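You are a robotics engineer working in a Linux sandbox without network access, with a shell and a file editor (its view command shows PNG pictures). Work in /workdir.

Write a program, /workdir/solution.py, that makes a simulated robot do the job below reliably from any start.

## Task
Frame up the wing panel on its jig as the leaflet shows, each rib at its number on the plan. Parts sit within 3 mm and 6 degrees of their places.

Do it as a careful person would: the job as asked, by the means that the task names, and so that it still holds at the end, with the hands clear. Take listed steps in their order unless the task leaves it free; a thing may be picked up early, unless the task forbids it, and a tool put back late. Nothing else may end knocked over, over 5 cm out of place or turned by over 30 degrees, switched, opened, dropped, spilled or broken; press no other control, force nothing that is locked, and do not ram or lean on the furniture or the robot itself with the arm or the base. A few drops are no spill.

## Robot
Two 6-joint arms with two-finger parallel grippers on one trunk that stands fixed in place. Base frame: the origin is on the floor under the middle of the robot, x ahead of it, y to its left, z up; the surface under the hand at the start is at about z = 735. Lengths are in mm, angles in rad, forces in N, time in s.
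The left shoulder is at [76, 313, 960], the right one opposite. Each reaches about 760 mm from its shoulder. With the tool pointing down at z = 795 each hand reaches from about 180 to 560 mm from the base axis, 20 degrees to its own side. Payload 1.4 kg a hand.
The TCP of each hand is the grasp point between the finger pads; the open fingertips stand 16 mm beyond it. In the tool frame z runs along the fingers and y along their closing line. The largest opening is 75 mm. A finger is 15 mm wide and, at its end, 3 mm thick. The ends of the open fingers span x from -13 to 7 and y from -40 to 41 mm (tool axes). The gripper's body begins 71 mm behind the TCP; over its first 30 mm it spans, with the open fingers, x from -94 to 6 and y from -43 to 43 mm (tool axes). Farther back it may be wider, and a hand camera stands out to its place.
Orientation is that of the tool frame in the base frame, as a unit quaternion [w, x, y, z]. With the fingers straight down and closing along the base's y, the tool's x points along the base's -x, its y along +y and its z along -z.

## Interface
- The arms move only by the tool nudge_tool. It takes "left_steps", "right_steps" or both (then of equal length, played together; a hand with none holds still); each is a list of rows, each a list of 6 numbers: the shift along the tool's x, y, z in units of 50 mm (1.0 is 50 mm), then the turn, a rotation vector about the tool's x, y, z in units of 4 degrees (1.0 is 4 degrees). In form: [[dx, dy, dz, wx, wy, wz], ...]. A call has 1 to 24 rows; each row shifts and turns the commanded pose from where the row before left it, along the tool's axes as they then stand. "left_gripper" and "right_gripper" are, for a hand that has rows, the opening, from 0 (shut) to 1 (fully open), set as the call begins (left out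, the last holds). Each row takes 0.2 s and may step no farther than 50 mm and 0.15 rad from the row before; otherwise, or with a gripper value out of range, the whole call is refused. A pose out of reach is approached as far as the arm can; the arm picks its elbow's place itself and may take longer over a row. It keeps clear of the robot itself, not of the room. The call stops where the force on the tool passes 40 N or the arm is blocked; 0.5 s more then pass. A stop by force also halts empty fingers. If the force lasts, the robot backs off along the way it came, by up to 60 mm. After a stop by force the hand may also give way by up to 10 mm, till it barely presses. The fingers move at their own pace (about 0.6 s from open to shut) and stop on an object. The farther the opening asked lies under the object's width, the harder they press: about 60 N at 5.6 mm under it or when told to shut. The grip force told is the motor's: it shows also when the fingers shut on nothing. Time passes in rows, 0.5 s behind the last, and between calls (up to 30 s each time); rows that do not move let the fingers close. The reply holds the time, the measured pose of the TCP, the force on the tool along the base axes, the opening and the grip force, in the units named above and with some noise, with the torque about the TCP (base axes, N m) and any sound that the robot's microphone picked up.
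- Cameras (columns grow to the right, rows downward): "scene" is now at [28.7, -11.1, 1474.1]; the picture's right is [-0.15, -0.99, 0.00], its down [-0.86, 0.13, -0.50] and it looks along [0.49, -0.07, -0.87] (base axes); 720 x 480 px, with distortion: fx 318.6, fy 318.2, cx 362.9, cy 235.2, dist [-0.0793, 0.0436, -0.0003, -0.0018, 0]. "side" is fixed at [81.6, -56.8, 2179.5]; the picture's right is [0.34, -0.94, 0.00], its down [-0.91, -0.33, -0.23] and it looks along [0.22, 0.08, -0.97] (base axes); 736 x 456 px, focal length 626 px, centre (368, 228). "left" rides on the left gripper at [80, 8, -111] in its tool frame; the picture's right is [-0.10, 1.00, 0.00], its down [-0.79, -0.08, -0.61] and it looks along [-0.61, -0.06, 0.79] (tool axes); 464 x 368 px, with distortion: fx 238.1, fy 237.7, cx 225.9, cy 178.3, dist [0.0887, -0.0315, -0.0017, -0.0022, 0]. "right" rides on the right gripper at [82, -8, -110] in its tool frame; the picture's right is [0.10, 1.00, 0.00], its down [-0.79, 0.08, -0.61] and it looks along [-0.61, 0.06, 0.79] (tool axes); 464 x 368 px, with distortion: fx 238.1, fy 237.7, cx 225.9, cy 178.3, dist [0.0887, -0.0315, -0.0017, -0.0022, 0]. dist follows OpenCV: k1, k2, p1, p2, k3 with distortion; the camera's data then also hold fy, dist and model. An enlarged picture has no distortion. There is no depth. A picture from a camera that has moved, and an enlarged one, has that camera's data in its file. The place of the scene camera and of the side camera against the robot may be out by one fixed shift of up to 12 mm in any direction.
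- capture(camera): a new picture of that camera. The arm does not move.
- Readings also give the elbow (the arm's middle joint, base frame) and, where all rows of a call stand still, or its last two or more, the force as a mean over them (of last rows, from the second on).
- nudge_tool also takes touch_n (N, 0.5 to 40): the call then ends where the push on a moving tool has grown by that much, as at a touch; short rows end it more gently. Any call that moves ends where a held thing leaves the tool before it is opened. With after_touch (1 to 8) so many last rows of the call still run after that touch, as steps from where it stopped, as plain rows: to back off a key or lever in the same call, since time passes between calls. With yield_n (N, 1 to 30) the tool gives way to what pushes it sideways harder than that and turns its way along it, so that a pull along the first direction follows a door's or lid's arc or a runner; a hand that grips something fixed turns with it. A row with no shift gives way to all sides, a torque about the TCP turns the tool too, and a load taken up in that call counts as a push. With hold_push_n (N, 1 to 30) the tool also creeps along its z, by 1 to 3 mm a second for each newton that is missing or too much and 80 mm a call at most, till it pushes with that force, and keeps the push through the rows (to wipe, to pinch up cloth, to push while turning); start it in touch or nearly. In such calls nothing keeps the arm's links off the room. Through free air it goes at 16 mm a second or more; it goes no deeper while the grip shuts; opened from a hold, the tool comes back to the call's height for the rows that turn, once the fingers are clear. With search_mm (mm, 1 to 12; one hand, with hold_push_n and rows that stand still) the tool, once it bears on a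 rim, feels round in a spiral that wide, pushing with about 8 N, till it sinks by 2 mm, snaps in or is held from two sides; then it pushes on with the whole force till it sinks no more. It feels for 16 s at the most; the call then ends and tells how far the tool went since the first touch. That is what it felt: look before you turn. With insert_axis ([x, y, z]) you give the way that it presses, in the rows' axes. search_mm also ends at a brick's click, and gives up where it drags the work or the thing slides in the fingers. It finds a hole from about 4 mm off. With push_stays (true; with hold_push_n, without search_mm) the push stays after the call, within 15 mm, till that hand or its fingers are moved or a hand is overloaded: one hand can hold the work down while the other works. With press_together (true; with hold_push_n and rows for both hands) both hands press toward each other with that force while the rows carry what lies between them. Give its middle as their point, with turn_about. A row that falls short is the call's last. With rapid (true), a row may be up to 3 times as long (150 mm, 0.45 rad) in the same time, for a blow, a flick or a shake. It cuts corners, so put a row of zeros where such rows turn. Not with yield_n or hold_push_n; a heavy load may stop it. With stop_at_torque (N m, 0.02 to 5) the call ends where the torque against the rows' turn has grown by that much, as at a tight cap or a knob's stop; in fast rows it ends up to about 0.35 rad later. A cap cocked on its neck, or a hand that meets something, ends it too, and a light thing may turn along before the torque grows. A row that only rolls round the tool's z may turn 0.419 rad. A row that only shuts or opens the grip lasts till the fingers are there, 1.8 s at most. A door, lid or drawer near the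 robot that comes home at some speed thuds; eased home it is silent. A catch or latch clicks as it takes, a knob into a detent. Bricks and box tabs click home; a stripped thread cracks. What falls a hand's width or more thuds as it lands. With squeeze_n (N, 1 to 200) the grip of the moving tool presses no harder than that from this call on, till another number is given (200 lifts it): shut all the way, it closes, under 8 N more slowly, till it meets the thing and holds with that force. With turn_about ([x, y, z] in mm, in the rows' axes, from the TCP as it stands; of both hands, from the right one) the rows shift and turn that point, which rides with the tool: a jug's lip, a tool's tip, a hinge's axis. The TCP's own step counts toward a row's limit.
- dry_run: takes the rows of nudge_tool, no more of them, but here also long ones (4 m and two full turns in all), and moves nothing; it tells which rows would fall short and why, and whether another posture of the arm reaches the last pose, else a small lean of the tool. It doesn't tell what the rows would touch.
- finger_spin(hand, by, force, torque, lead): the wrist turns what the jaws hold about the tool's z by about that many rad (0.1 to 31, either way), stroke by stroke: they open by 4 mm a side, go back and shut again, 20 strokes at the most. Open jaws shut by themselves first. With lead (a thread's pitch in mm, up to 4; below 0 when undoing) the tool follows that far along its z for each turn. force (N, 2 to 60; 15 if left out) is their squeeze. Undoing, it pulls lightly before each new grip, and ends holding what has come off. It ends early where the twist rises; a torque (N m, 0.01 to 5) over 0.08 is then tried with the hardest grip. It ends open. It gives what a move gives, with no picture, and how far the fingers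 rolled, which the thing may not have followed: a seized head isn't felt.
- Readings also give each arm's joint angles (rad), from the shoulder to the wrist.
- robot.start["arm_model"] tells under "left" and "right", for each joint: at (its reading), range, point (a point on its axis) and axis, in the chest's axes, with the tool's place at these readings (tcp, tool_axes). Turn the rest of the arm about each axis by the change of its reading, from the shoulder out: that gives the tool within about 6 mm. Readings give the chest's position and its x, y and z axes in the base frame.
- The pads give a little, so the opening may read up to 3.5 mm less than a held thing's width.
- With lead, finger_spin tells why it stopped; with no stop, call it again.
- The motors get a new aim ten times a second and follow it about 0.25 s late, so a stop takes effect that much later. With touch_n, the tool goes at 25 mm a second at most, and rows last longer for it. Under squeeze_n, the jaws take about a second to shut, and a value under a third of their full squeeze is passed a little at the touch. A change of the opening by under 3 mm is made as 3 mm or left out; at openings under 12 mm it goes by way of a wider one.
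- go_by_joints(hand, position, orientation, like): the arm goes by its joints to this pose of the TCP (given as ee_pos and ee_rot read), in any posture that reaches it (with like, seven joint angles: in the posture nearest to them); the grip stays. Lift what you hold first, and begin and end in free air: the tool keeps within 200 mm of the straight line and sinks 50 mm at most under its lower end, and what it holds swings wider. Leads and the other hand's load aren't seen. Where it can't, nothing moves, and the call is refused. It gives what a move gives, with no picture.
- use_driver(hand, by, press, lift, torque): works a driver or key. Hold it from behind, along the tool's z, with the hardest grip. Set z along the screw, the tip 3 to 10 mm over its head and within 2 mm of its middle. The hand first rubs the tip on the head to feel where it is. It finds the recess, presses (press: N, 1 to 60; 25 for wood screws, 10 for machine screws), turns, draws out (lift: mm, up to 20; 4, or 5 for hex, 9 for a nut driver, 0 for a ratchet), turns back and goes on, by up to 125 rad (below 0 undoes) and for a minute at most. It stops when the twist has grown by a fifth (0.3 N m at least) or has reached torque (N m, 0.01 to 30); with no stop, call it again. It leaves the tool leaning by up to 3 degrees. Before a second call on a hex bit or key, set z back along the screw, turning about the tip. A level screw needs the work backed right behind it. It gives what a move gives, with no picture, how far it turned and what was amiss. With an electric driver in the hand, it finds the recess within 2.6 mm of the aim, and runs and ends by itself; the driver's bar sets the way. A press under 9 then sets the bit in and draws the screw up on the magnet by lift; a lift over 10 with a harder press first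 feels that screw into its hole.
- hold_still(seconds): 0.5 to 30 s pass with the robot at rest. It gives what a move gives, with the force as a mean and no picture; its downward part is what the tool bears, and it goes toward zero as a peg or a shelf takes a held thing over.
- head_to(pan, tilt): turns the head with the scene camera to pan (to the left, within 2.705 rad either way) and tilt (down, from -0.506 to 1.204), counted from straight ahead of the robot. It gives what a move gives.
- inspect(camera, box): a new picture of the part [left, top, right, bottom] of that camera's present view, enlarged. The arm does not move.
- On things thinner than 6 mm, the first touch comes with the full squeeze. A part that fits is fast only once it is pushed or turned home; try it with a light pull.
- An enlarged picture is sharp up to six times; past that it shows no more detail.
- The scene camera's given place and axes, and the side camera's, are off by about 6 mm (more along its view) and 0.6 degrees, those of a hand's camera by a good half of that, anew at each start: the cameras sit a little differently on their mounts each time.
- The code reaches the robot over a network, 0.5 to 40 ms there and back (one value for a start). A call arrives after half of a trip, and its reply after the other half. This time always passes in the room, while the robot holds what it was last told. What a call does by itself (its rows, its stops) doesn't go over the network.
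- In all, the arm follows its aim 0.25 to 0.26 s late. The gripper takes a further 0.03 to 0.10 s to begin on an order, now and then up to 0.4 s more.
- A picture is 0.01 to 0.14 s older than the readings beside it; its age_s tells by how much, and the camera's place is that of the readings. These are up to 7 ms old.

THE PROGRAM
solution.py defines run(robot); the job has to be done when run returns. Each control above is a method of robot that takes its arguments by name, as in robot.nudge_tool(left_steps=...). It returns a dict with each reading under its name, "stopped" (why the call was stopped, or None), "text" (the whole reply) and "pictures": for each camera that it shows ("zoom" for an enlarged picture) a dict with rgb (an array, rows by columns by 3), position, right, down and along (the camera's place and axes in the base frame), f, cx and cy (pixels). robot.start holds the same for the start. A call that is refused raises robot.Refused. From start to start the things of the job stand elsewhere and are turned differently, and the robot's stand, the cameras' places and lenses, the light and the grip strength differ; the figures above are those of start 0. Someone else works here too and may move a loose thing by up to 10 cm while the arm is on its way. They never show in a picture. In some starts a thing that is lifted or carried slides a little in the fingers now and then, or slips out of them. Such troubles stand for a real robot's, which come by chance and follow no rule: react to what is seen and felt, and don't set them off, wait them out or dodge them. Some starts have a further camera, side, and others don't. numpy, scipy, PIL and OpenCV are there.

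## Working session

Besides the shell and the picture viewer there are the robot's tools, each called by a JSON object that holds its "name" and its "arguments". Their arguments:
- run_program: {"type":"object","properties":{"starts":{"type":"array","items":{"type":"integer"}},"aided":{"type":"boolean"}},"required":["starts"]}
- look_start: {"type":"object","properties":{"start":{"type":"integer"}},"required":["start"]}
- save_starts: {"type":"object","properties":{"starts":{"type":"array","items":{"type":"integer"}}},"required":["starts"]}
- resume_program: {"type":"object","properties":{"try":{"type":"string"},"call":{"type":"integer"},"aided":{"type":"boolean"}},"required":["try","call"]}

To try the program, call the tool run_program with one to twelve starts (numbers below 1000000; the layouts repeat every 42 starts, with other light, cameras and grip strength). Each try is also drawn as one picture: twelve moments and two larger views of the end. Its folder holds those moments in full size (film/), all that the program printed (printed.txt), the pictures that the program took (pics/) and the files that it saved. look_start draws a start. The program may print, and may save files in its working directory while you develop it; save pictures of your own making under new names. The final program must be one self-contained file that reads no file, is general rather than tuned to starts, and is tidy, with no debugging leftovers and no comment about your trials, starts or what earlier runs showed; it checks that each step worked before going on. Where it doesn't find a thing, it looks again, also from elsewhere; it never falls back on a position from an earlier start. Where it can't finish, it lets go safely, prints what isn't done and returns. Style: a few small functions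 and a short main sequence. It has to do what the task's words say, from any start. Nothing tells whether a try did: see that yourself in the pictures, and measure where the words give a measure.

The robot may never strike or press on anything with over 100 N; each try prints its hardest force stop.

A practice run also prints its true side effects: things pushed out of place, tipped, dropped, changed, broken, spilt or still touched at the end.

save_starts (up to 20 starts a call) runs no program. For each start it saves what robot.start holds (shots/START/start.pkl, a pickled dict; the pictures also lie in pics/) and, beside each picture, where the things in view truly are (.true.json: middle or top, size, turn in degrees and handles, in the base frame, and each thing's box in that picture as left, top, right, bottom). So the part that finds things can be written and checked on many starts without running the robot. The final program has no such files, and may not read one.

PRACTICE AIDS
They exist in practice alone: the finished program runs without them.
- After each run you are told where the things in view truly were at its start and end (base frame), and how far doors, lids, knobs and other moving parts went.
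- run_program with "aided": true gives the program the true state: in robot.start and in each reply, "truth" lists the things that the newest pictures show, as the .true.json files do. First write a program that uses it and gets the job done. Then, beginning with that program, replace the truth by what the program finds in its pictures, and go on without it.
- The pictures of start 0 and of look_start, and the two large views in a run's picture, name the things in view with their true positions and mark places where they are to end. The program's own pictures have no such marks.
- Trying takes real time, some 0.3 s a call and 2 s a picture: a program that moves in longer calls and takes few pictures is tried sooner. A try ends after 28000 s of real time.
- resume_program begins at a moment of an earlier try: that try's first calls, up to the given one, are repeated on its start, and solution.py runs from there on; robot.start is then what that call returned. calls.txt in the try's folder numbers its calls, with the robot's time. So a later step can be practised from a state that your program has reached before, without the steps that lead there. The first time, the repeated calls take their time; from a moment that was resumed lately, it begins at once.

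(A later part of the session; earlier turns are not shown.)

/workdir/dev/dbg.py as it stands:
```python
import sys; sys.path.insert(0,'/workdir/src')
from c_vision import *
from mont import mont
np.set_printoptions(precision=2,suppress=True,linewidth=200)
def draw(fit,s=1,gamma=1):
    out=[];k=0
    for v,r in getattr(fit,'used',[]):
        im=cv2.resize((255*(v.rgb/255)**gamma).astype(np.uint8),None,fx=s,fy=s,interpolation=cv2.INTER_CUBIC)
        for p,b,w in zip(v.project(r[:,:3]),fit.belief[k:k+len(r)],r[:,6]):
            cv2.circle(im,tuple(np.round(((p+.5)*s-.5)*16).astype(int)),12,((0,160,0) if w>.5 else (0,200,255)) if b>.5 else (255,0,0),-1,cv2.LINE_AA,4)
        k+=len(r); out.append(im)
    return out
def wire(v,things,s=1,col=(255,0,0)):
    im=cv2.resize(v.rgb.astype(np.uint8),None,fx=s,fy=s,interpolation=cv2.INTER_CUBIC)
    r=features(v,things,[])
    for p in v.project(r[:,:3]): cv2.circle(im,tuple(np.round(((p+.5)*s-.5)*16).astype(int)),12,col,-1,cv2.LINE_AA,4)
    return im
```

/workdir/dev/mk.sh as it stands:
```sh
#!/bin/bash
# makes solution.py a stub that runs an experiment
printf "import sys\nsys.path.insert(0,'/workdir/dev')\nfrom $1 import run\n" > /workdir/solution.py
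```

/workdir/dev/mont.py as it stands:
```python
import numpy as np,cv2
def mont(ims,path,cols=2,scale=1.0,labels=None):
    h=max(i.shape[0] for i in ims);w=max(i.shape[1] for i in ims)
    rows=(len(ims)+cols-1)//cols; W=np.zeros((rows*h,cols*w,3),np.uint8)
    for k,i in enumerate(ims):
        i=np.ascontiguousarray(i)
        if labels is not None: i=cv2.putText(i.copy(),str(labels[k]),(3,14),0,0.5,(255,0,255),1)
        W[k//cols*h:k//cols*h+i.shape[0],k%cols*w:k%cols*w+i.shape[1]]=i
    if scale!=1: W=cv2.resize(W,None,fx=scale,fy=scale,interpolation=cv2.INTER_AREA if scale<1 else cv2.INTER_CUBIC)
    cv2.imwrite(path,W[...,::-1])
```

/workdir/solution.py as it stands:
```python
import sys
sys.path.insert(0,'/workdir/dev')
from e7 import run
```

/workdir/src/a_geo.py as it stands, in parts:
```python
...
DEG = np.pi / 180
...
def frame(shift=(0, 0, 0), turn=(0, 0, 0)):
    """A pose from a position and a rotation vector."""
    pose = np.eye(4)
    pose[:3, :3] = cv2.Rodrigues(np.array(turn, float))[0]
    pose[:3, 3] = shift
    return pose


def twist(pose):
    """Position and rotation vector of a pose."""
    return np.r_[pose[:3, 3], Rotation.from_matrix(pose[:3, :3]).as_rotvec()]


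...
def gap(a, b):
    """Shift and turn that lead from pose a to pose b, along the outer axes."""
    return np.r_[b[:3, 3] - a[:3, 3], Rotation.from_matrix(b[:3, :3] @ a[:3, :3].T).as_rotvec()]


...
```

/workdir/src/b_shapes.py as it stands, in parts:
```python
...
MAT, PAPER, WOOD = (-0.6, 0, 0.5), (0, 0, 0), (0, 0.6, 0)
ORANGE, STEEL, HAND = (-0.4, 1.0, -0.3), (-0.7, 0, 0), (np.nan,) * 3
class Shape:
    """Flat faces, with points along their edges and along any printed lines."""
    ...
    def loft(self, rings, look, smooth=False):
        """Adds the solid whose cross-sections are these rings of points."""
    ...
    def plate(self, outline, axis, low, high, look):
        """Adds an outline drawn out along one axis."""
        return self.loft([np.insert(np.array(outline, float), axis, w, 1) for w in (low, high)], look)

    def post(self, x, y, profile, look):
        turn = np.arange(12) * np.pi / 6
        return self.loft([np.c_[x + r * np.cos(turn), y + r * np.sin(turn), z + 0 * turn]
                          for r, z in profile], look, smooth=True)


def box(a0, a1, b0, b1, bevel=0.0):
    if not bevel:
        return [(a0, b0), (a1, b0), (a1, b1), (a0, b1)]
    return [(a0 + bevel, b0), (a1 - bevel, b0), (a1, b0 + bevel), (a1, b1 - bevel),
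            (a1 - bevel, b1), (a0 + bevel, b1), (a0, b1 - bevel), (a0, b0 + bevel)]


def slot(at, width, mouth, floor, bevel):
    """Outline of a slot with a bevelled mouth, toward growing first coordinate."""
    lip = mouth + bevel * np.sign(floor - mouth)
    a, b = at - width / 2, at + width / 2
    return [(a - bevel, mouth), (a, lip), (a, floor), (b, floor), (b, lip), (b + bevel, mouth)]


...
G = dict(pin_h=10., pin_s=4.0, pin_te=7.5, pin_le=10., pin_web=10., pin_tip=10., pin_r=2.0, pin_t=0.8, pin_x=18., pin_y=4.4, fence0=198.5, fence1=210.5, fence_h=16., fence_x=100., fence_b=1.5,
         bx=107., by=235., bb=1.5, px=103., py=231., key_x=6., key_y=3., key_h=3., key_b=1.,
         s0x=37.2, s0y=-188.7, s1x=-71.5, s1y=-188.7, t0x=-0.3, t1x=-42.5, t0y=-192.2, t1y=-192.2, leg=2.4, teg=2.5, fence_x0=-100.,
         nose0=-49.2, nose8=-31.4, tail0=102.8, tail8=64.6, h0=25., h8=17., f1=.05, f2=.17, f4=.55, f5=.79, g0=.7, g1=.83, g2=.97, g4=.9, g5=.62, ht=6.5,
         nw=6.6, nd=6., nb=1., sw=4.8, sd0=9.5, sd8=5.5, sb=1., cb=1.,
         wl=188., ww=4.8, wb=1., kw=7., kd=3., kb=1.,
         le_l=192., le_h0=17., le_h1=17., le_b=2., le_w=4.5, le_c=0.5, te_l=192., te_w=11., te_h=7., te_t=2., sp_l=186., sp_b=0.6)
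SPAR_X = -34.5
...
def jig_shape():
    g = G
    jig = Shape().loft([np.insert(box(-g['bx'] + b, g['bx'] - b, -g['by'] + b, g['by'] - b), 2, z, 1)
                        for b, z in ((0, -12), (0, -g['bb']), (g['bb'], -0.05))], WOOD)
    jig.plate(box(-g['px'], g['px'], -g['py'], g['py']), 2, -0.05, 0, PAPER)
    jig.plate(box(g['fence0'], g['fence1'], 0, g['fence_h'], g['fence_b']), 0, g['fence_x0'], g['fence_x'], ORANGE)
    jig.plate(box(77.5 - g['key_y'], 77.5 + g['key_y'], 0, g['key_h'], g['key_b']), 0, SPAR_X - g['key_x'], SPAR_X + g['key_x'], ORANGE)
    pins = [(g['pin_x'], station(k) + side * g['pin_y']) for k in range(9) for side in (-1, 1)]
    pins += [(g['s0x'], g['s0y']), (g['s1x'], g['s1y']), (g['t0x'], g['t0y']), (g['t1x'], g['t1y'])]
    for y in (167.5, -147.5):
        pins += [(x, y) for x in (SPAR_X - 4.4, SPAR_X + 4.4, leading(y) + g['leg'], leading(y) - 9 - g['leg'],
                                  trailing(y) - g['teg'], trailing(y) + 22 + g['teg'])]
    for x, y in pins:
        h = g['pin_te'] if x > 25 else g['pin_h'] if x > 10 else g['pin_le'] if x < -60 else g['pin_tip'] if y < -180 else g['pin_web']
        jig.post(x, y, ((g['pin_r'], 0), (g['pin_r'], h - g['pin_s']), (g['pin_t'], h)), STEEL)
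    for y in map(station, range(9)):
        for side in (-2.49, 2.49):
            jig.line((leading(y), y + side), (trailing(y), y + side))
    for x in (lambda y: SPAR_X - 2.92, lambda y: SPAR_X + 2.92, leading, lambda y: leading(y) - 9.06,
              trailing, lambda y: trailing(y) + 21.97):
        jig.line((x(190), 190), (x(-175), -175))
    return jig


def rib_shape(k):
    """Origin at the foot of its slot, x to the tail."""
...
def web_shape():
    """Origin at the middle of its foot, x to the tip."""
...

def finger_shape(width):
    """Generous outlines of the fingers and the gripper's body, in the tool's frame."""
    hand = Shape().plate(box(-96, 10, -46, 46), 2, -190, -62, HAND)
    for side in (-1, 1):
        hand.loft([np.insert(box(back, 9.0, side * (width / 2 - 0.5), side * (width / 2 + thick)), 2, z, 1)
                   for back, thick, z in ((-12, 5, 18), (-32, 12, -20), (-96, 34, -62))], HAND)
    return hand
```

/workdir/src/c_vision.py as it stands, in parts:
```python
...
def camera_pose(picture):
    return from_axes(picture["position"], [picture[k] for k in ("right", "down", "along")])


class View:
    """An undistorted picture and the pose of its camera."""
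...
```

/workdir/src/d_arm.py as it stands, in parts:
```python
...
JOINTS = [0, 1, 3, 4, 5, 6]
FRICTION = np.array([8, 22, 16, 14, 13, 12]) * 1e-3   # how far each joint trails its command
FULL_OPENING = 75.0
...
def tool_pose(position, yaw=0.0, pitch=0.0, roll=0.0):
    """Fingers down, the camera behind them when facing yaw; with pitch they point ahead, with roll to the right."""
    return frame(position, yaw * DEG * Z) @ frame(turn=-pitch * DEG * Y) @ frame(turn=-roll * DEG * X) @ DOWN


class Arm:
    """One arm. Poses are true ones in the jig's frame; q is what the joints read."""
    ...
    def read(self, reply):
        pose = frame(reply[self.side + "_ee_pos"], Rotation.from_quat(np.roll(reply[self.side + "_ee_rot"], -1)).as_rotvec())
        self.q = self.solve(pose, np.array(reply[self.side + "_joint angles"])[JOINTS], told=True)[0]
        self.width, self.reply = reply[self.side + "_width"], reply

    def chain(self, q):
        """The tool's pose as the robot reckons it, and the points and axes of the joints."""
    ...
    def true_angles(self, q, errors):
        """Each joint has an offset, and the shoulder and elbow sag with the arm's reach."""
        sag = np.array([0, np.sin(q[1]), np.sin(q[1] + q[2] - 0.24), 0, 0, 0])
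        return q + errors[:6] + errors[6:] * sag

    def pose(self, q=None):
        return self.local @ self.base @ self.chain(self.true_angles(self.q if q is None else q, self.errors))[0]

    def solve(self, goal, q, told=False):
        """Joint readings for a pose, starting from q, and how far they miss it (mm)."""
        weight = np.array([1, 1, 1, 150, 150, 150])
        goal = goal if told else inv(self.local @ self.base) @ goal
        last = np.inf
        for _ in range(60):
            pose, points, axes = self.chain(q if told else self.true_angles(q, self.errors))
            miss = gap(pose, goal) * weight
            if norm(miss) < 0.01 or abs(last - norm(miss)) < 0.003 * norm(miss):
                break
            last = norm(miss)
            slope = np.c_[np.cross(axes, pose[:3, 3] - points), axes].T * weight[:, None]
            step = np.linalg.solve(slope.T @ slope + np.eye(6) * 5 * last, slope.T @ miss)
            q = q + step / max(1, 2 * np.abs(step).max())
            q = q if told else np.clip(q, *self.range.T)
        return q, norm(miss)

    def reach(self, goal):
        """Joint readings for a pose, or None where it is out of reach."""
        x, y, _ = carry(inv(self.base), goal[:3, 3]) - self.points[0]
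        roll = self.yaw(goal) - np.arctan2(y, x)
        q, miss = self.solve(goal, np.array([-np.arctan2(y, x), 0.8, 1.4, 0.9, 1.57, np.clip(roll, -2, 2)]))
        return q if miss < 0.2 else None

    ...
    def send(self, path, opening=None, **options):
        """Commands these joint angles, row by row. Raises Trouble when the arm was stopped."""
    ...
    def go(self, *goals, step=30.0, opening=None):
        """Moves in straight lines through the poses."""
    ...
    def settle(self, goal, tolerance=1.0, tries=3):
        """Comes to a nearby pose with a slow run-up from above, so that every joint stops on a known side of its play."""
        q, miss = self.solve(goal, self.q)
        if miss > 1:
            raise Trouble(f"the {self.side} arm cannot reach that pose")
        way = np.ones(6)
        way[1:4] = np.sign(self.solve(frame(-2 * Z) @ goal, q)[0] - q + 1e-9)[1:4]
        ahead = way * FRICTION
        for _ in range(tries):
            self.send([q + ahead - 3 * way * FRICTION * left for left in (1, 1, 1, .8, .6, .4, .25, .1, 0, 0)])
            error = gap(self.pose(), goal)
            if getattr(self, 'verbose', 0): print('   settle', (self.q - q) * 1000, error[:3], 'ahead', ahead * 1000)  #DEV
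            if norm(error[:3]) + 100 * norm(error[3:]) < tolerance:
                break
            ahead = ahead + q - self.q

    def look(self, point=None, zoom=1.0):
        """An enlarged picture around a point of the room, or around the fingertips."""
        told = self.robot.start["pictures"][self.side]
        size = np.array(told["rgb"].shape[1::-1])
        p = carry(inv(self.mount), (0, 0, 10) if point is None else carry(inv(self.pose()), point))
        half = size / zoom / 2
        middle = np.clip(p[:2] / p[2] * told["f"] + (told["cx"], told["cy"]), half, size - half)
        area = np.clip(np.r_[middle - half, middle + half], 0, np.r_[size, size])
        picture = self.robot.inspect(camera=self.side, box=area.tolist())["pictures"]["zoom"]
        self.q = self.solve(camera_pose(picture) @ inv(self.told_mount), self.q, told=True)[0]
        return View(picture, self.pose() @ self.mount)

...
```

```bash
cd /workdir; cat > dev/e8.py <<'E'
from dbg import *
from d_arm import *
import pickle
PROF={'lin6':[3,3,3,2.5,2,1.5,1,.5,0,0],'lin3':[3,3,3,2,1,0,0],'step':[3,3,3,0,0,0],'lin5x5':[5,5,5,4,3,2,1,0,0],'lin2':[3,3,3,1.5,0,0,0],
 'lin4x6':[6,6,6,4.5,3,1.5,0,0,0],'dith':[3,-3,2.6,-2.6,2.2,-2.2,1.9,-1.9,1.6,-1.6,1.4,-1.4,1.2,-1.2,1,-1,.8,-.8,.6,-.6,.3,-.3,0,0]}
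def run(robot):
    L=Arm(robot,'left'); rng=np.random.default_rng(1); out={}
    for g in (tool_pose([430,150,880],0,0),tool_pose([450,30,880],0,20)):
        L.go(g); q0=L.solve(g,L.q)[0]; way=np.array([1,1,1,-1,1,1.]); print(q0)
        for n,p in PROF.items():
            R=[];P=[]
            for k in range(9):
                c=q0+rng.uniform(-4e-3,4e-3,6)
                L.send([c-way*FRICTION*x for x in p]); R.append((L.q-c)*1000); P.append(gap(L.pose(c),L.pose())[:3])
            R=np.array(R)[1:];P=np.array(P)[1:]; print('%7s'%n,R.mean(0).round(1),R.std(0).round(1),P.std(0))
E
dev/mk.sh e8; cd dev; cat > s4.py <<'E'
from dbg import *
import pickle
o=pickle.load(open('../runs/013_start5/out.pkl','rb'))
ix=[i for i,x in enumerate(o) if x[0]!='cal']; print([(i,o[i][0]) for i in ix])
sel=[i for i in ix if o[i][0] in('finger','ends','seen','fence')]
sel=[i for i in sel if o[i][0]!='finger' or o[i][1]=='left']
mont([o[i][2].rgb.astype(np.uint8) for i in sel[:16]],'../pics/m.png',4,1,[f'{i} {o[i][0]}' for i in sel])
E
python s4.py; head -22 ../runs/013_start5/printed.txt
```

```text
[(7, 'finger'), (8, 'finger'), (9, 'finger'), (10, 'fence'), (11, 'fence'), (12, 'fence'), (13, 'ends'), (14, 'ends'), (15, 'ends'), (16, 'ends'), (17, 'web'), (18, 'web'), (19, 'web'), (20, 'web'), (21, 'rib'), (22, 'rib'), (23, 'rib'), (31, 'finger'), (32, 'finger'), (33, 'finger'), (34, 'ends'), (35, 'ends'), (36, 'ends'), (37, 'ends'), (38, 'tip'), (39, 'tip'), (40, 'tip'), (41, 'web'), (42, 'web'), (43, 'rib'), (44, 'rib'), (45, 'seen'), (46, 'seen'), (47, 'seen'), (48, 'seen')]
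left 0.85 1562 [ 1.28  4.85 -2.5   0.82 -1.15 -3.  ]
left 0.80 1342 [ 1.55 -3.04  0.68  0.1  -0.09 -0.03]
left 0.75 860 [-3.13  1.16  0.2   0.01  0.06 -0.04]
left 0.80 1227 [ 0.83  0.98 -1.29  0.14 -0.14  0.  ]
left 0.77 771 [-1.31 -0.22  0.02 -0.15  0.26 -0.19]
left 0.84 1063 [ 0.89  0.78 -0.56  0.22 -0.34  0.1 ]
left 0.82 765 [ 0.34 -1.08 -0.06 -0.14 -0.11  0.05]
[  6.78   6.48   1.75 -19.36  21.51 -59.57   0.     2.56  -5.44  -0.     0.     0.  ] [-2.77 -1.55  0.56  0.    0.    0.  ] [ 1.34  1.07 -0.16 -0.    0.   -0.01] 
 [[-0.22 -0.14  0.25  0.06  0.31  0.32]
 [ 0.21 -0.75  0.23  0.06 -0.08  0.25]
 [-0.96 -0.05  0.17 -0.32  0.24  0.03]
 [ 0.56  0.77 -0.57  0.43 -0.33 -0.04]
 [-0.44  0.45  0.23 -0.03  0.92 -0.5 ]
 [ 0.61  0.23 -0.28  0.52 -0.81  0.28]
 [ 0.14 -0.53  0.02 -0.25 -0.24  0.14]]
right 0.88 1646 [14.13 -3.14 -7.43 -2.42  2.41  0.86]
right 0.81 1310 [-6.02 -0.19 -0.04 -0.51  0.45  0.19]
right 0.81 844 [ 7.28 -0.23  0.25  0.35 -0.08  0.26]
right 0.78 1190 [ 0.88  0.76  0.09 -0.14 -0.11 -0.  ]
right 0.76 715 [ 3.29 -1.12 -0.29 -0.42  0.3   0.37]
right 0.87 1080 [ 1.65 -0.96 -0.62  0.11 -0.32 -0.14]
right 0.86 794 [-3.14 -1.4  -0.87  0.01 -0.03  0.03]
```

{"name": "run_program", "arguments": {"starts": [5,12], "aided": true}}

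```text
start 5: the program ran to its end; ended at 394 s after 146 calls; force stops 0; side effects: none; picture: runs/014_start5/film.png
truly, at the start (base frame, mm): wing jig middle [393.0, 80.0, 761.0], turned -90.0 degrees; leading edge strip middle [580.0, 86.0, 767.0], turned -93.0 degrees; trailing edge strip middle [534.0, 86.0, 762.0], turned -84.0 degrees; slotted spar web middle [259.0, 90.0, 756.0], turned -90.0 degrees; numbered rib middle [361.0, -265.0, 759.0], turned -180.0 degrees; numbered rib middle [361.0, 432.0, 759.0], turned 180.0 degrees; numbered rib middle [473.0, -262.0, 758.0], turned 180.0 degrees; numbered rib middle [473.0, 434.0, 758.0], turned 180.0 degrees; numbered rib middle [305.0, -260.0, 758.0], turned -180.0 degrees; numbered rib middle [305.0, 437.0, 757.0], turned -180.0 degrees; numbered rib middle [417.0, -257.0, 757.0], turned 180.0 degrees; numbered rib middle [417.0, 439.0, 756.0], turned 180.0 degrees; numbered rib middle [529.0, 440.0, 756.0], turned 180.0 degrees; top spar middle [227.0, 80.0, 762.0], turned -90.0 degrees; wing tip block middle [536.0, -234.0, 753.0], turned -4.0 degrees; green project board middle [405.0, 80.0, 747.0], turned -90.0 degrees
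truly, at the end (base frame, mm): wing jig middle [393.0, 80.0, 761.0], turned -90.0 degrees; leading edge strip middle [580.0, 86.0, 767.0], turned -93.0 degrees; trailing edge strip middle [534.0, 86.0, 762.0], turned -84.0 degrees; slotted spar web middle [259.0, 90.0, 756.0], turned -90.0 degrees; numbered rib middle [361.0, -265.0, 759.0], turned -180.0 degrees; numbered rib middle [361.0, 432.0, 759.0], turned 180.0 degrees; numbered rib middle [473.0, -262.0, 758.0], turned 180.0 degrees; numbered rib middle [473.0, 434.0, 758.0], turned 180.0 degrees; numbered rib middle [305.0, -260.0, 758.0], turned -180.0 degrees; numbered rib middle [305.0, 437.0, 757.0], turned -180.0 degrees; numbered rib middle [417.0, -257.0, 757.0], turned 180.0 degrees; numbered rib middle [417.0, 439.0, 756.0], turned 180.0 degrees; numbered rib middle [529.0, 440.0, 756.0], turned 180.0 degrees; top spar middle [227.0, 80.0, 762.0], turned -90.0 degrees; wing tip block middle [536.0, -234.0, 753.0], turned -4.0 degrees; green project board middle [405.0, 80.0, 747.0], turned -90.0 degrees
[0.35 0.71 1.27 1.17 1.57 0.35]
   lin6 [ -6.7 -18.7 -11.5   9.4 -13.   -9.7] [0.7 2.8 4.  2.5 1.1 1.3] [0.55 0.36 0.76]
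   lin3 [ -6.1 -18.   -8.5   9.3 -12.1 -11. ] [1.7 3.3 5.  2.  2.2 1.6] [0.75 0.76 0.77]
   step [ -8.1 -17.9  -6.2   7.1 -10.8 -10.6] [2.8 5.1 9.8 5.6 2.2 2.6] [1.47 0.92 0.96]
 lin5x5 [ -6.3 -15.8 -16.3  11.6 -12.7  -9.2] [1.6 3.  5.4 3.7 2.  1.8] [0.63 0.62 0.64]
   lin2 [ -6.4 -14.2 -16.8  11.6 -11.1 -10.1] [1.4 4.2 9.2 5.5 2.7 1.6] [0.97 0.7  0.79]
 lin4x6 [ -5.6 -14.4 -16.8  12.1 -10.7 -10.6] [1.6 4.9 8.3 4.9 2.7 2.7] [0.84 0.74 0.94]
   dith [ 0.8 11.7 -3.1  0.9  3.8  3.2] [1.2 1.2 5.5 5.2 0.7 2.7] [0.48 0.66 1.4 ]
[0.62 0.71 1.26 0.89 1.77 0.6 ]
   lin6 [ -5.3 -12.  -20.3  13.8 -11.5  -6.9] [0.8 3.7 6.1 4.7 1.5 2.3] [0.35 0.48 0.38]
   lin3 [ -6.5 -15.3 -14.5  12.7 -13.  -10. ] [1.2 2.1 3.4 3.6 1.6 2.3] [0.57 0.34 0.76]
   step [ -3.5 -14.6 -19.2  16.8 -11.5  -7. ] [1.3 4.9 7.4 5.1 2.2 2.5] [0.66 0.56 0.46]
 lin5x5 [ -4.3 -17.8 -12.4  12.1 -11.1  -5.9] [1.7 3.2 6.9 5.2 1.5 1.7] [0.48 0.88 0.53]
   lin2 [ -5.1 -19.7 -11.4  12.4 -10.9  -6. ] [1.  3.8 4.3 3.2 1.9 0.6] [0.48 0.54 0.96]
 lin4x6 [ -3.6 -16.6  -9.8   9.4  -9.5  -7.1] [2.2 5.2 7.4 4.  1.9 2.6] [1.01 1.01 0.57]
   dith [2.7 8.9 1.3 2.5 6.9 5. ] [1.7 4.9 3.3 3.2 3.5 3.5] [0.56 0.4  2.13]

start 12: the program ran to its end; ended at 397 s after 146 calls; force stops 0; side effects: none; picture: runs/014_start12/film.png
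truly, at the start (base frame, mm): wing jig middle [493.0, -20.0, 761.0], turned -90.0 degrees; leading edge strip middle [680.0, -14.0, 767.0], turned -93.0 degrees; trailing edge strip middle [634.0, -14.0, 762.0], turned -84.0 degrees; slotted spar web middle [359.0, -10.0, 756.0], turned -90.0 degrees; numbered rib middle [461.0, -365.0, 759.0], turned -180.0 degrees; numbered rib middle [461.0, 332.0, 759.0], turned 180.0 degrees; numbered rib middle [573.0, -362.0, 758.0], turned 180.0 degrees; numbered rib middle [573.0, 334.0, 758.0], turned 180.0 degrees; numbered rib middle [405.0, -360.0, 758.0], turned -180.0 degrees; numbered rib middle [405.0, 337.0, 757.0], turned -180.0 degrees; numbered rib middle [517.0, -357.0, 757.0], turned 180.0 degrees; numbered rib middle [517.0, 339.0, 756.0], turned 180.0 degrees; numbered rib middle [629.0, 340.0, 756.0], turned 180.0 degrees; top spar middle [327.0, -20.0, 762.0], turned -90.0 degrees; wing tip block middle [636.0, -334.0, 753.0], turned -4.0 degrees; green project board middle [505.0, -20.0, 747.0], turned -90.0 degrees
truly, at the end (base frame, mm): wing jig middle [493.0, -20.0, 761.0], turned -90.0 degrees; leading edge strip middle [680.0, -14.0, 767.0], turned -93.0 degrees; trailing edge strip middle [634.0, -14.0, 762.0], turned -84.0 degrees; slotted spar web middle [359.0, -10.0, 756.0], turned -90.0 degrees; numbered rib middle [461.0, -365.0, 759.0], turned -180.0 degrees; numbered rib middle [461.0, 332.0, 759.0], turned 180.0 degrees; numbered rib middle [573.0, -362.0, 758.0], turned 180.0 degrees; numbered rib middle [573.0, 334.0, 758.0], turned 180.0 degrees; numbered rib middle [405.0, -360.0, 758.0], turned -180.0 degrees; numbered rib middle [405.0, 337.0, 757.0], turned -180.0 degrees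; numbered rib middle [517.0, -357.0, 757.0], turned 180.0 degrees; numbered rib middle [517.0, 339.0, 756.0], turned 180.0 degrees; numbered rib middle [629.0, 340.0, 756.0], turned 180.0 degrees; top spar middle [327.0, -20.0, 762.0], turned -90.0 degrees; wing tip block middle [636.0, -334.0, 753.0], turned -4.0 degrees; green project board middle [505.0, -20.0, 747.0], turned -90.0 degrees
[0.35 0.71 1.27 1.17 1.57 0.35]
   lin6 [ -6.2 -19.9 -11.    9.6 -11.5  -9.1] [1.  2.  3.4 2.7 2.  1.2] [0.45 0.32 0.38]
   lin3 [ -5.6 -17.  -12.6  13.7 -11.5  -9.3] [2.7 4.  6.7 4.4 2.7 2.3] [0.71 0.93 0.67]
   step [ -6.3 -17.4 -13.   12.2 -10.3  -9. ] [1.8 4.4 5.6 3.9 2.3 1.4] [0.94 1.04 1.11]
 lin5x5 [ -4.9 -20.5 -11.7  12.2 -11.3  -9.4] [1.7 2.9 3.7 1.5 2.5 2.1] [0.51 0.37 0.55]
   lin2 [ -6.9 -15.2 -16.3  14.1 -10.7  -9.9] [2.6 3.5 5.  2.6 2.7 3.6] [0.9  0.78 0.82]
 lin4x6 [ -5.  -18.5  -8.3   7.5  -9.8  -8.4] [0.9 3.  5.7 4.1 1.4 2. ] [0.86 0.42 0.51]
   dith [ 1.9  5.  12.2 -5.8  1.5  4.6] [0.9 2.5 6.1 4.2 0.9 2.1] [0.69 0.34 1.07]
[0.63 0.71 1.26 0.89 1.77 0.6 ]
   lin6 [ -4.3 -19.4  -6.7   7.2 -12.   -5.8] [1.6 1.9 4.3 3.3 1.4 2. ] [0.53 0.46 0.58]
   lin3 [ -3.6 -19.3  -5.6   7.8 -11.6  -5.8] [1.9 2.4 3.8 2.8 1.8 1.5] [0.75 0.5  0.64]
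   step [ -3.2 -18.2 -10.8  14.1 -11.9  -3.7] [2.1 2.2 4.9 4.2 1.2 2.6] [0.6  0.77 0.69]
 lin5x5 [ -1.6 -19.5  -7.7  10.1 -11.1  -5.1] [1.6 4.3 7.9 6.1 2.8 2.9] [0.65 0.42 0.81]
   lin2 [ -2.2 -22.6  -1.7   7.   -9.6  -2.7] [2.  1.8 4.6 4.2 1.7 1.3] [0.77 0.81 0.92]
 lin4x6 [ -1.2 -16.5  -9.2  11.5  -9.4  -4.1] [1.5 4.1 7.4 5.8 2.1 1.4] [0.69 0.48 0.93]
   dith [ 3.5  4.6 16.6 -7.6  5.5  7.6] [1.4 4.5 6.8 5.5 3.9 4.1] [0.59 0.96 2.38]
```

View /workdir/pics/m.png

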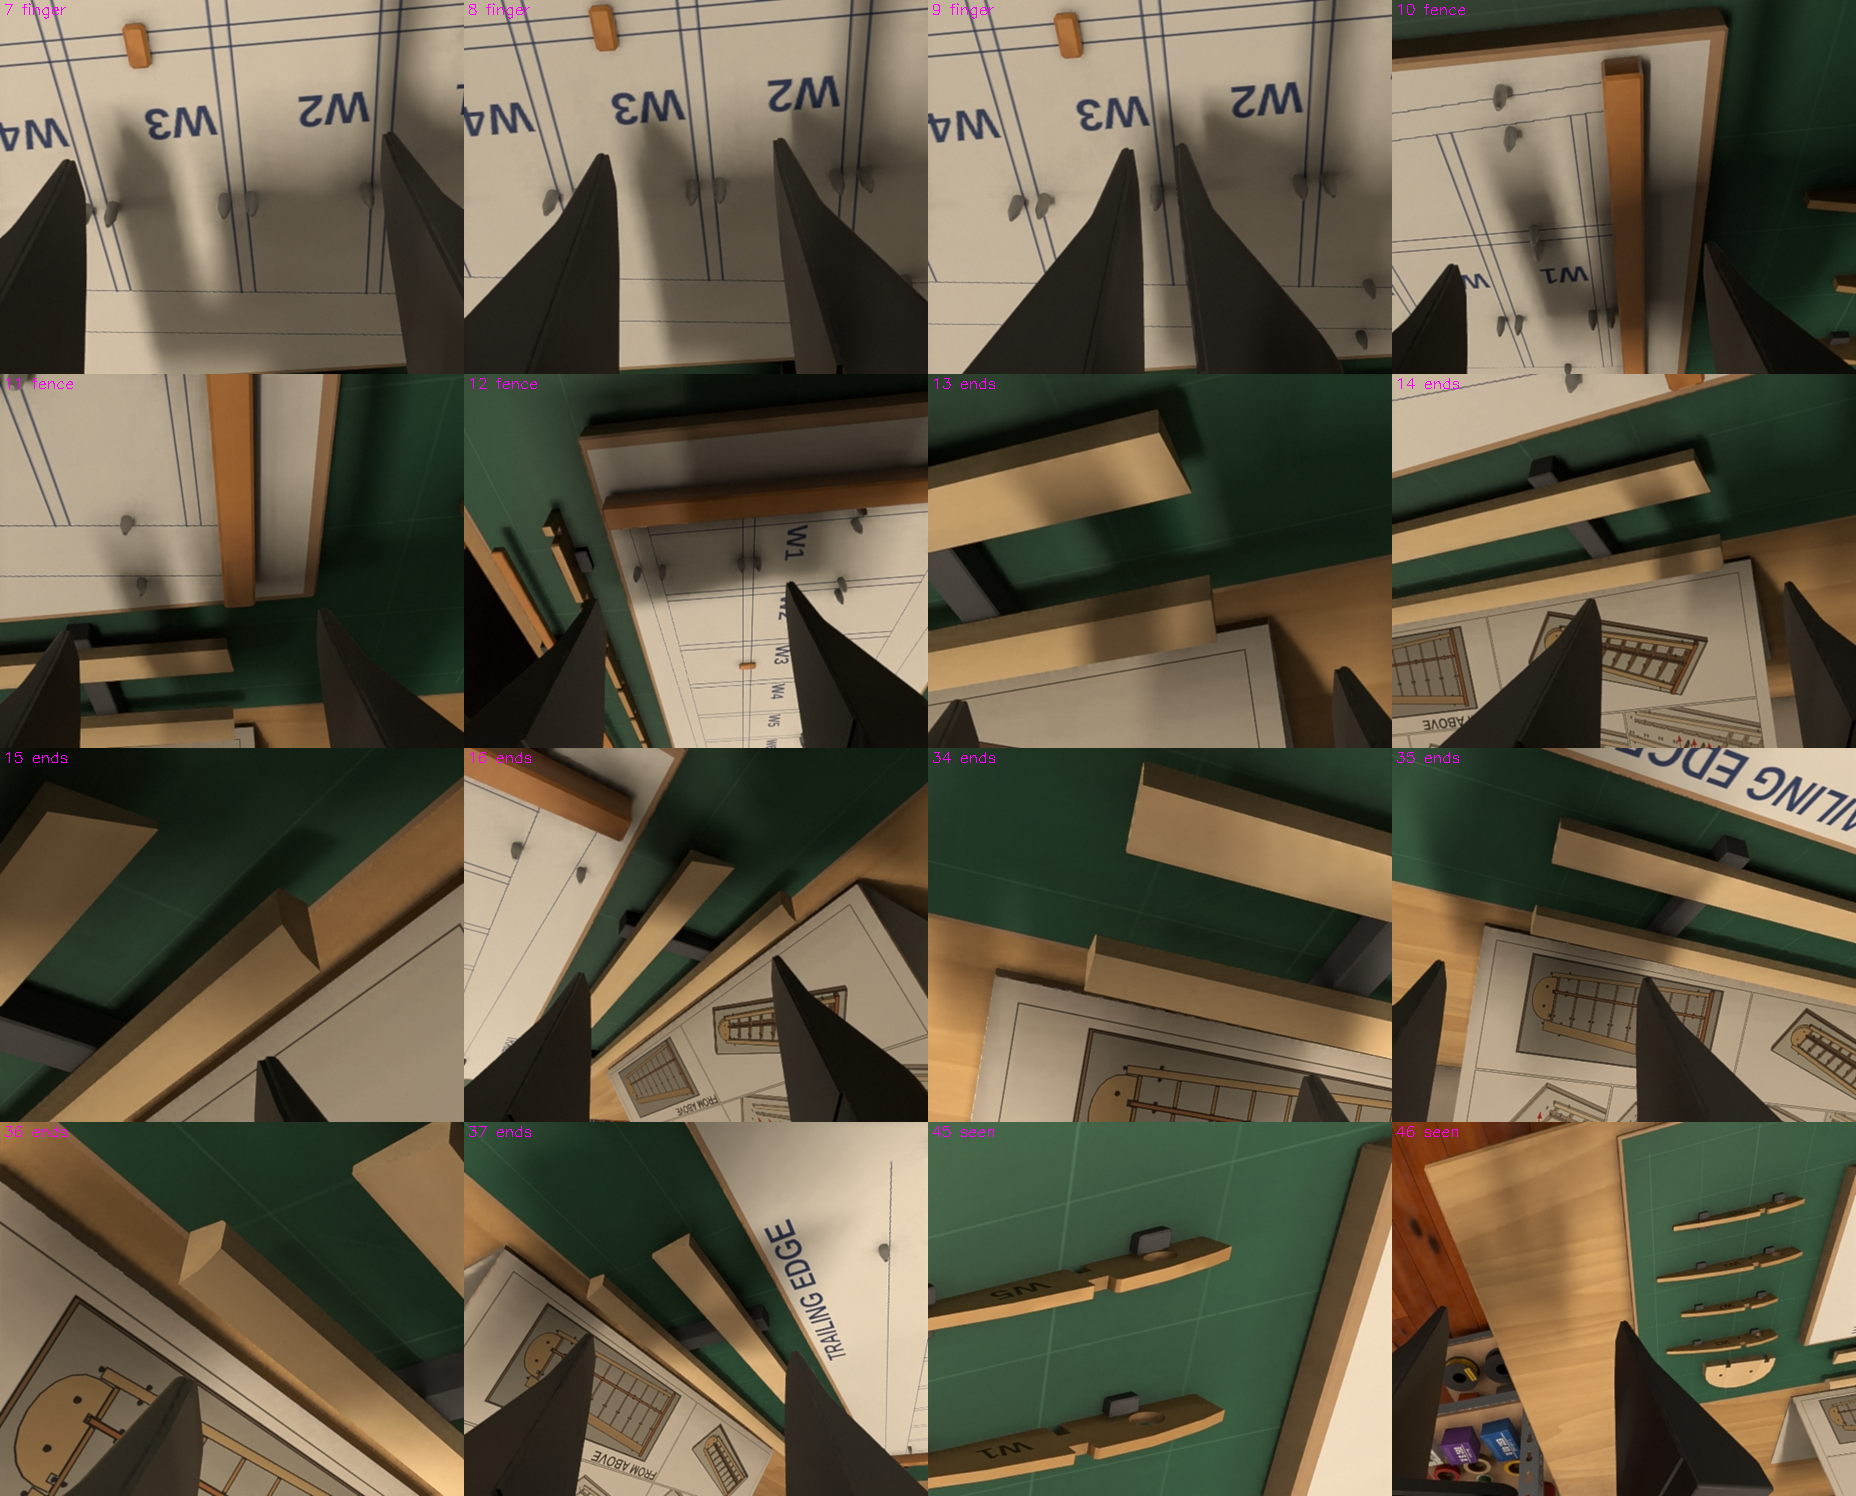

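```bash
cd /workdir/dev; grep -n "append" e5.py e4.py | head; cat > s5.py <<'E'
from dbg import *
from d_arm import *
import pickle
class Rb: pass
rb=Rb(); rb.start=pickle.load(open('../shots/0/start.pkl','rb'))
C,am,o=pickle.load(open('../runs/011_start0/out.pkl','rb'))
A=Arm(rb,'left'); E=[];F=[]
W=[x for x in o if x[1]=='left']
Xs=[inv(x[2])@camera_pose(x[5]) for x in W]; Xm=frame(*np.mean([twist(x) for x in Xs],0).reshape(2,3))
for x in W:
    Tp=camera_pose(x[5])@inv(Xm); E.append(gap(Tp,x[2])*[1,1,1,1e3,1e3,1e3]); F.append(np.r_[gap(Tp,A.chain(x[4])[0])*[1,1,1,1e3,1e3,1e3],(x[4]-A.solve(Tp,x[4],True)[0])*1e3])
print(np.std(E,0),np.std(F,0),np.mean(F,0)); print(W[0][3:5],W[1][5]['position'],W[1][5]['right'])
rb.start=pickle.load(open('../shots/5/start.pkl','rb')); A=Arm(rb,'right'); A.base=frame([-393,-80,-759])
for z in (50,70,90):
  g=tool_pose([0,-110,z],90,25); print(A.solve(g,np.array([-.3,.8,1.4,.9,1.57,1.2])))
E
python s5.py; grep -m3 -o "left_ee_rot[^]]*]" ../runs/002_start0/printed.txt
```

```text
e5.py:9:            out.append((tag,A.side,A.M,(A.q+A.qr)/2,b,p,A.qc))
e5.py:13:        p=robot.inspect(camera='scene',box=[u-h,v-h*2/3,u+h,v+h*2/3])['pictures']['zoom']; out.append(('scene','scene',None,None,None,p,None))
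e4.py:14:                E[a].append((A.q+A.qr)/2-qs[a]); P[a].append(A.M[:3,3]-A.K.fk(qs[a])[:3,3])
left_ee_rot', 'left_contact_force', 'left_wrist_torque', 'left_width', 'left_finger_force', 'left_joint angles', 'left_elbow', 'right_ee_pos', 'right_ee_rot', 'right_contact_force', 'right_wrist_torque', 'right_width', 'right_finger_force', 'right_joint angles', 'right_elbow', 'chest position', 'chest axes', 'head pan, tilt', 'truth', 'pictures', 'arm_model']
left_ee_rot: [0.0, -0.005, 1.0, 0.0]
left_ee_rot', 'left_contact_force', 'left_wrist_torque', 'left_width', 'left_finger_force', 'left_joint angles', 'left_elbow', 'right_ee_pos', 'right_ee_rot', 'right_contact_force', 'right_wrist_torque', 'right_width', 'right_finger_force', 'right_joint angles', 'right_elbow', "right joints allow a turn about the tool's z of", 'chest position', 'chest axes', 'head pan, tilt', 'truth', 'pictures']Traceback (most recent call last):
  File "/workdir/dev/s5.py", line 11, in <module>
    Tp=camera_pose(x[5])@inv(Xm); E.append(gap(Tp,x[2])*[1,1,1,1e3,1e3,1e3]); F.append(np.r_[gap(Tp,A.chain(x[4])[0])*[1,1,1,1e3,1e3,1e3],(x[4]-A.solve(Tp,x[4],True)[0])*1e3])
                                                                                                    ~~~~~~~^^^^^^
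  File "/workdir/src/d_arm.py", line 48, in chain
    link = frame(turn=self.axes[j] * (q[j] - self.at[j]))
                                      ~^^^
IndexError: list index out of range
```

```bash
cd /workdir/dev; sed -i 's/A.chain(x\[4\])/A.chain(qr)/; s/(x\[4\]-A.solve(Tp,x\[4\],True)/(qr-A.solve(Tp,qr,True)/; s/    Tp=camera_pose/    qr=2*x[3]-A.solve(x[2],x[3],True)[0]; print(qr, ) if len(E)<2 else 0; Tp=camera_pose/' s5.py; python s5.py; grep -E "left_(ee|joint)" ../runs/002_start0/printed.txt | cut -c1-200 | tail -4
```

```text
[ 0.61  0.86  1.14  0.92  1.54 -0.94]
[ 0.8   1.09  0.72  1.12  1.56 -0.86]
[1.14 0.57 0.55 3.63 5.67 5.02] [1.17 0.61 0.7  3.71 5.64 4.51 1.08 3.22 4.1  6.57 2.31 4.94] [-0.07 -0.22 -0.17  0.07 -0.47 -0.07  0.57 -0.23  1.33 -1.49  0.46  0.59]
(array([ 0.61,  0.86,  1.14,  0.92,  1.54, -0.94]), [40, 0, 424, 200]) [451.   38.6 937.2] [ 0.97 -0.17  0.16]
(array([ 0.62,  0.61,  1.72,  0.54,  1.22, -0.9 ]), np.float64(0.0012463937852313976))
(array([ 0.62,  0.58,  1.69,  0.61,  1.22, -0.9 ]), np.float64(0.0013474079746740159))
(array([ 0.62,  0.55,  1.65,  0.68,  1.22, -0.9 ]), np.float64(0.0015294088826736242))
left_ee_pos: [244.8, 483.5, 1017.8]
left_ee_rot: [0.0, -0.005, 1.0, 0.0]
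left_joint angles: [-0.677, 0.091, 0.0, 1.581, 1.471, 1.571, -0.668]
dict_keys(['stopped', 'text', 'time', 'left_ee_pos', 'left_ee_rot', 'left_contact_force', 'left_wrist_torque', 'left_width', 'left_finger_force', 'left_joint angles', 'left_elbow', 'right_ee_pos', 'ri
```

```bash
cd /workdir/src; python - <<'E'
s=open('d_arm.py').read()
s=s.replace("""        self.q = self.solve(pose, np.array(reply[self.side + "_joint angles"])[JOINTS], told=True)[0]
        self.width, self.reply = reply[self.side + "_width"], reply
""","""        self.q = np.array(reply[self.side + "_joint angles"])[JOINTS]
        self.sharpen(pose, (10, 10, 10, 1000, 1000, 1000), 1000)
        self.width, self.reply = reply[self.side + "_width"], reply

    def sharpen(self, pose, weight, joint_weight):
        \"\"\"Improves the rounded joint readings with a reading of the tool's pose.\"\"\"
        now, points, axes = self.chain(self.q)
        slope = np.c_[np.cross(axes, now[:3, 3] - points), axes] * weight
        self.q = self.q + np.linalg.solve(slope @ slope.T + np.eye(6) * joint_weight ** 2, slope @ (gap(now, pose) * weight))
""")
s=s.replace("self.q = self.solve(camera_pose(picture) @ inv(self.told_mount), self.q, told=True)[0]","self.sharpen(camera_pose(picture) @ inv(self.told_mount), (10, 10, 10, 3000, 3000, 3000), 100)")
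s=s.replace("np.array([-np.arctan2(y, x), 0.8, 1.4, 0.9, 1.57, np.clip(roll, -2, 2)])","np.array([-self.sign * np.arctan2(y, x), 0.8, 1.4, 0.9, 1.57, self.sign * np.clip(roll, -2, 2)])")
s=s.replace("def solve(self, goal, q, told=False):","def solve(self, goal, q):").replace("goal = goal if told else inv(self.local @ self.base) @ goal","goal = inv(self.local @ self.base) @ goal").replace("self.chain(q if told else self.true_angles(q, self.errors))","self.chain(self.true_angles(q, self.errors))")
s=s.replace("""            q = q + step / max(1, 2 * np.abs(step).max())
            q = q if told else np.clip(q, *self.range.T)
""","""            q = np.clip(q + step / max(1, 2 * np.abs(step).max()), *self.range.T)
""")
s=s.replace("(1, 1, 1, .8, .6, .4, .25, .1, 0, 0)","np.r_[1, 1, np.linspace(1, 0, 7), 0]")
s=s.replace("np.array([8, 22, 16, 14, 13, 12])","np.array([6, 18, 12, 11, 12, 9])").replace("ahead - 3 * way","ahead - 3.6 * way")
open('d_arm.py','w').write(s)

s=open('b_shapes.py').read()
s=s.replace("box(-g['bx'] + b, g['bx'] - b, -g['by'] + b, g['by'] - b)","box(g['bx'] - 214 + b, g['bx'] - b, g['by'] - 470 + b, g['by'] - b)").replace("box(-g['px'], g['px'], -g['py'], g['py'])","box(g['px0'], g['px'], g['py0'], g['py'])")
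s=s.replace("px=103., py=231.,","px=103., py=231., px0=-103., py0=-231.,")
s=s.replace("def finger_shape","""def strip_shape(sections, half, sweep):
    \"\"\"A strip along x, from its cross-sections at the root and at the tip; its ends are cut at the angle of sweep.\"\"\"
    return Shape().loft([[(x + y * np.tan(sweep), y, z) for y, z in section]
                         for x, section in zip((-half, half), sections)], WOOD)


def le_shape():
    g = G
    w = g['le_w']
    return strip_shape([[(-w, 0), (w, 0), (w, h), (-w, n)] for h, n in ((g['le_h0'], g['le_n0']), (g['le_h1'], g['le_n1']))], g['le_l'], g['le_c'])


def te_shape():
    g = G
    w = g['te_w']
    return strip_shape([[(-w, 0), (w, 0), (w, g['te_t']), (-w, g['te_h'])]] * 2, g['te_l'], g['te_c'])


def spar_shape():
    return Shape().plate(box(-3, 3, 0, 6, G['sp_b']), 0, -G['sp_l'], G['sp_l'], ORANGE)


def tip_shape():
    \"\"\"Origin at the middle of the foot of its flat side, x along that side to the trailing edge, y to the root.\"\"\"
    g = G
    turn = np.linspace(0, np.pi, 13)
    outline = list(zip(g['tb_a'] * np.cos(turn), -g['tb_b'] * np.sin(turn) ** g['tb_e']))
    outline += slot(g['tb_n0'], g['tb_w0'], 0, -g['tb_d0'], 0)[1:-1] + slot(g['tb_n1'], g['tb_w1'], 0, -g['tb_d1'], 0)[1:-1]
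    tip = Shape().plate(outline, 2, 0, 12, WOOD)
    for x, y in ((g['tb_x0'], g['tb_y0']), (g['tb_x1'], g['tb_y1'])):
        tip.post(x, y, ((g['tb_r'], 12), (g['tb_r'], 12.05)), (-1.2, 0.6, 0))
    return tip


def finger_shape""")
s=s.replace("le_h1=17., le_b=2., le_w=4.5, le_c=0.5,","le_h1=12., le_n0=8., le_n1=6., le_w=4.5, le_c=-0.049, te_c=0.105,\n         tb_a=46., tb_b=47., tb_e=1., tb_n0=-13., tb_w0=7.5, tb_d0=6., tb_n1=38., tb_w1=6., tb_d1=6., tb_x0=-21., tb_x1=21., tb_y0=-19., tb_y1=-19., tb_r=2.5,")
open('b_shapes.py','w').write(s)
E
cd ../dev; cat > t3.py <<'E'
from ba import *
import pickle
o=pickle.load(open('../runs/013_start5/out.pkl','rb'))
def V(i): return View(dict(rgb=o[i][2].rgb,f=o[i][2].f,cx=o[i][2].centre[0]+.5,cy=o[i][2].centre[1]+.5),o[i][2].pose.copy())
def hand(i): return (finger_shape(o[i][4]),o[i][2].pose@inv(o[i][2].pose)@o[i][3])
R=lambda x,y,z,a: frame([x,y,z],[0,0,a*DEG])
ims=[]
for i in (13,15,34,36): ims.append(wire(V(i),[(le_shape(),R(187,6,0,-90+2.83)),(te_shape(),R(141,6,0,-90-6.03))],1))
for i in (38,39,40): ims.append(wire(V(i),[(tip_shape(),R(143-23.5,-314+1.6,-12,90-4))],1))
for i in (17,19,41): ims.append(wire(V(i),[(web_shape(),R(-134,10,-12,-90)),(spar_shape(),R(-166,0,0,-90))],1))
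ims.append(wire(V(21),[(rib_shape(5),R(-88,357+20,-12,-90))]));ims.append(wire(V(23),[(rib_shape(8),R(136,360+16.6,-12,-90))]))
mont(ims,'../pics/m.png',4)
E
python t3.py
```

```text
(no output)
```

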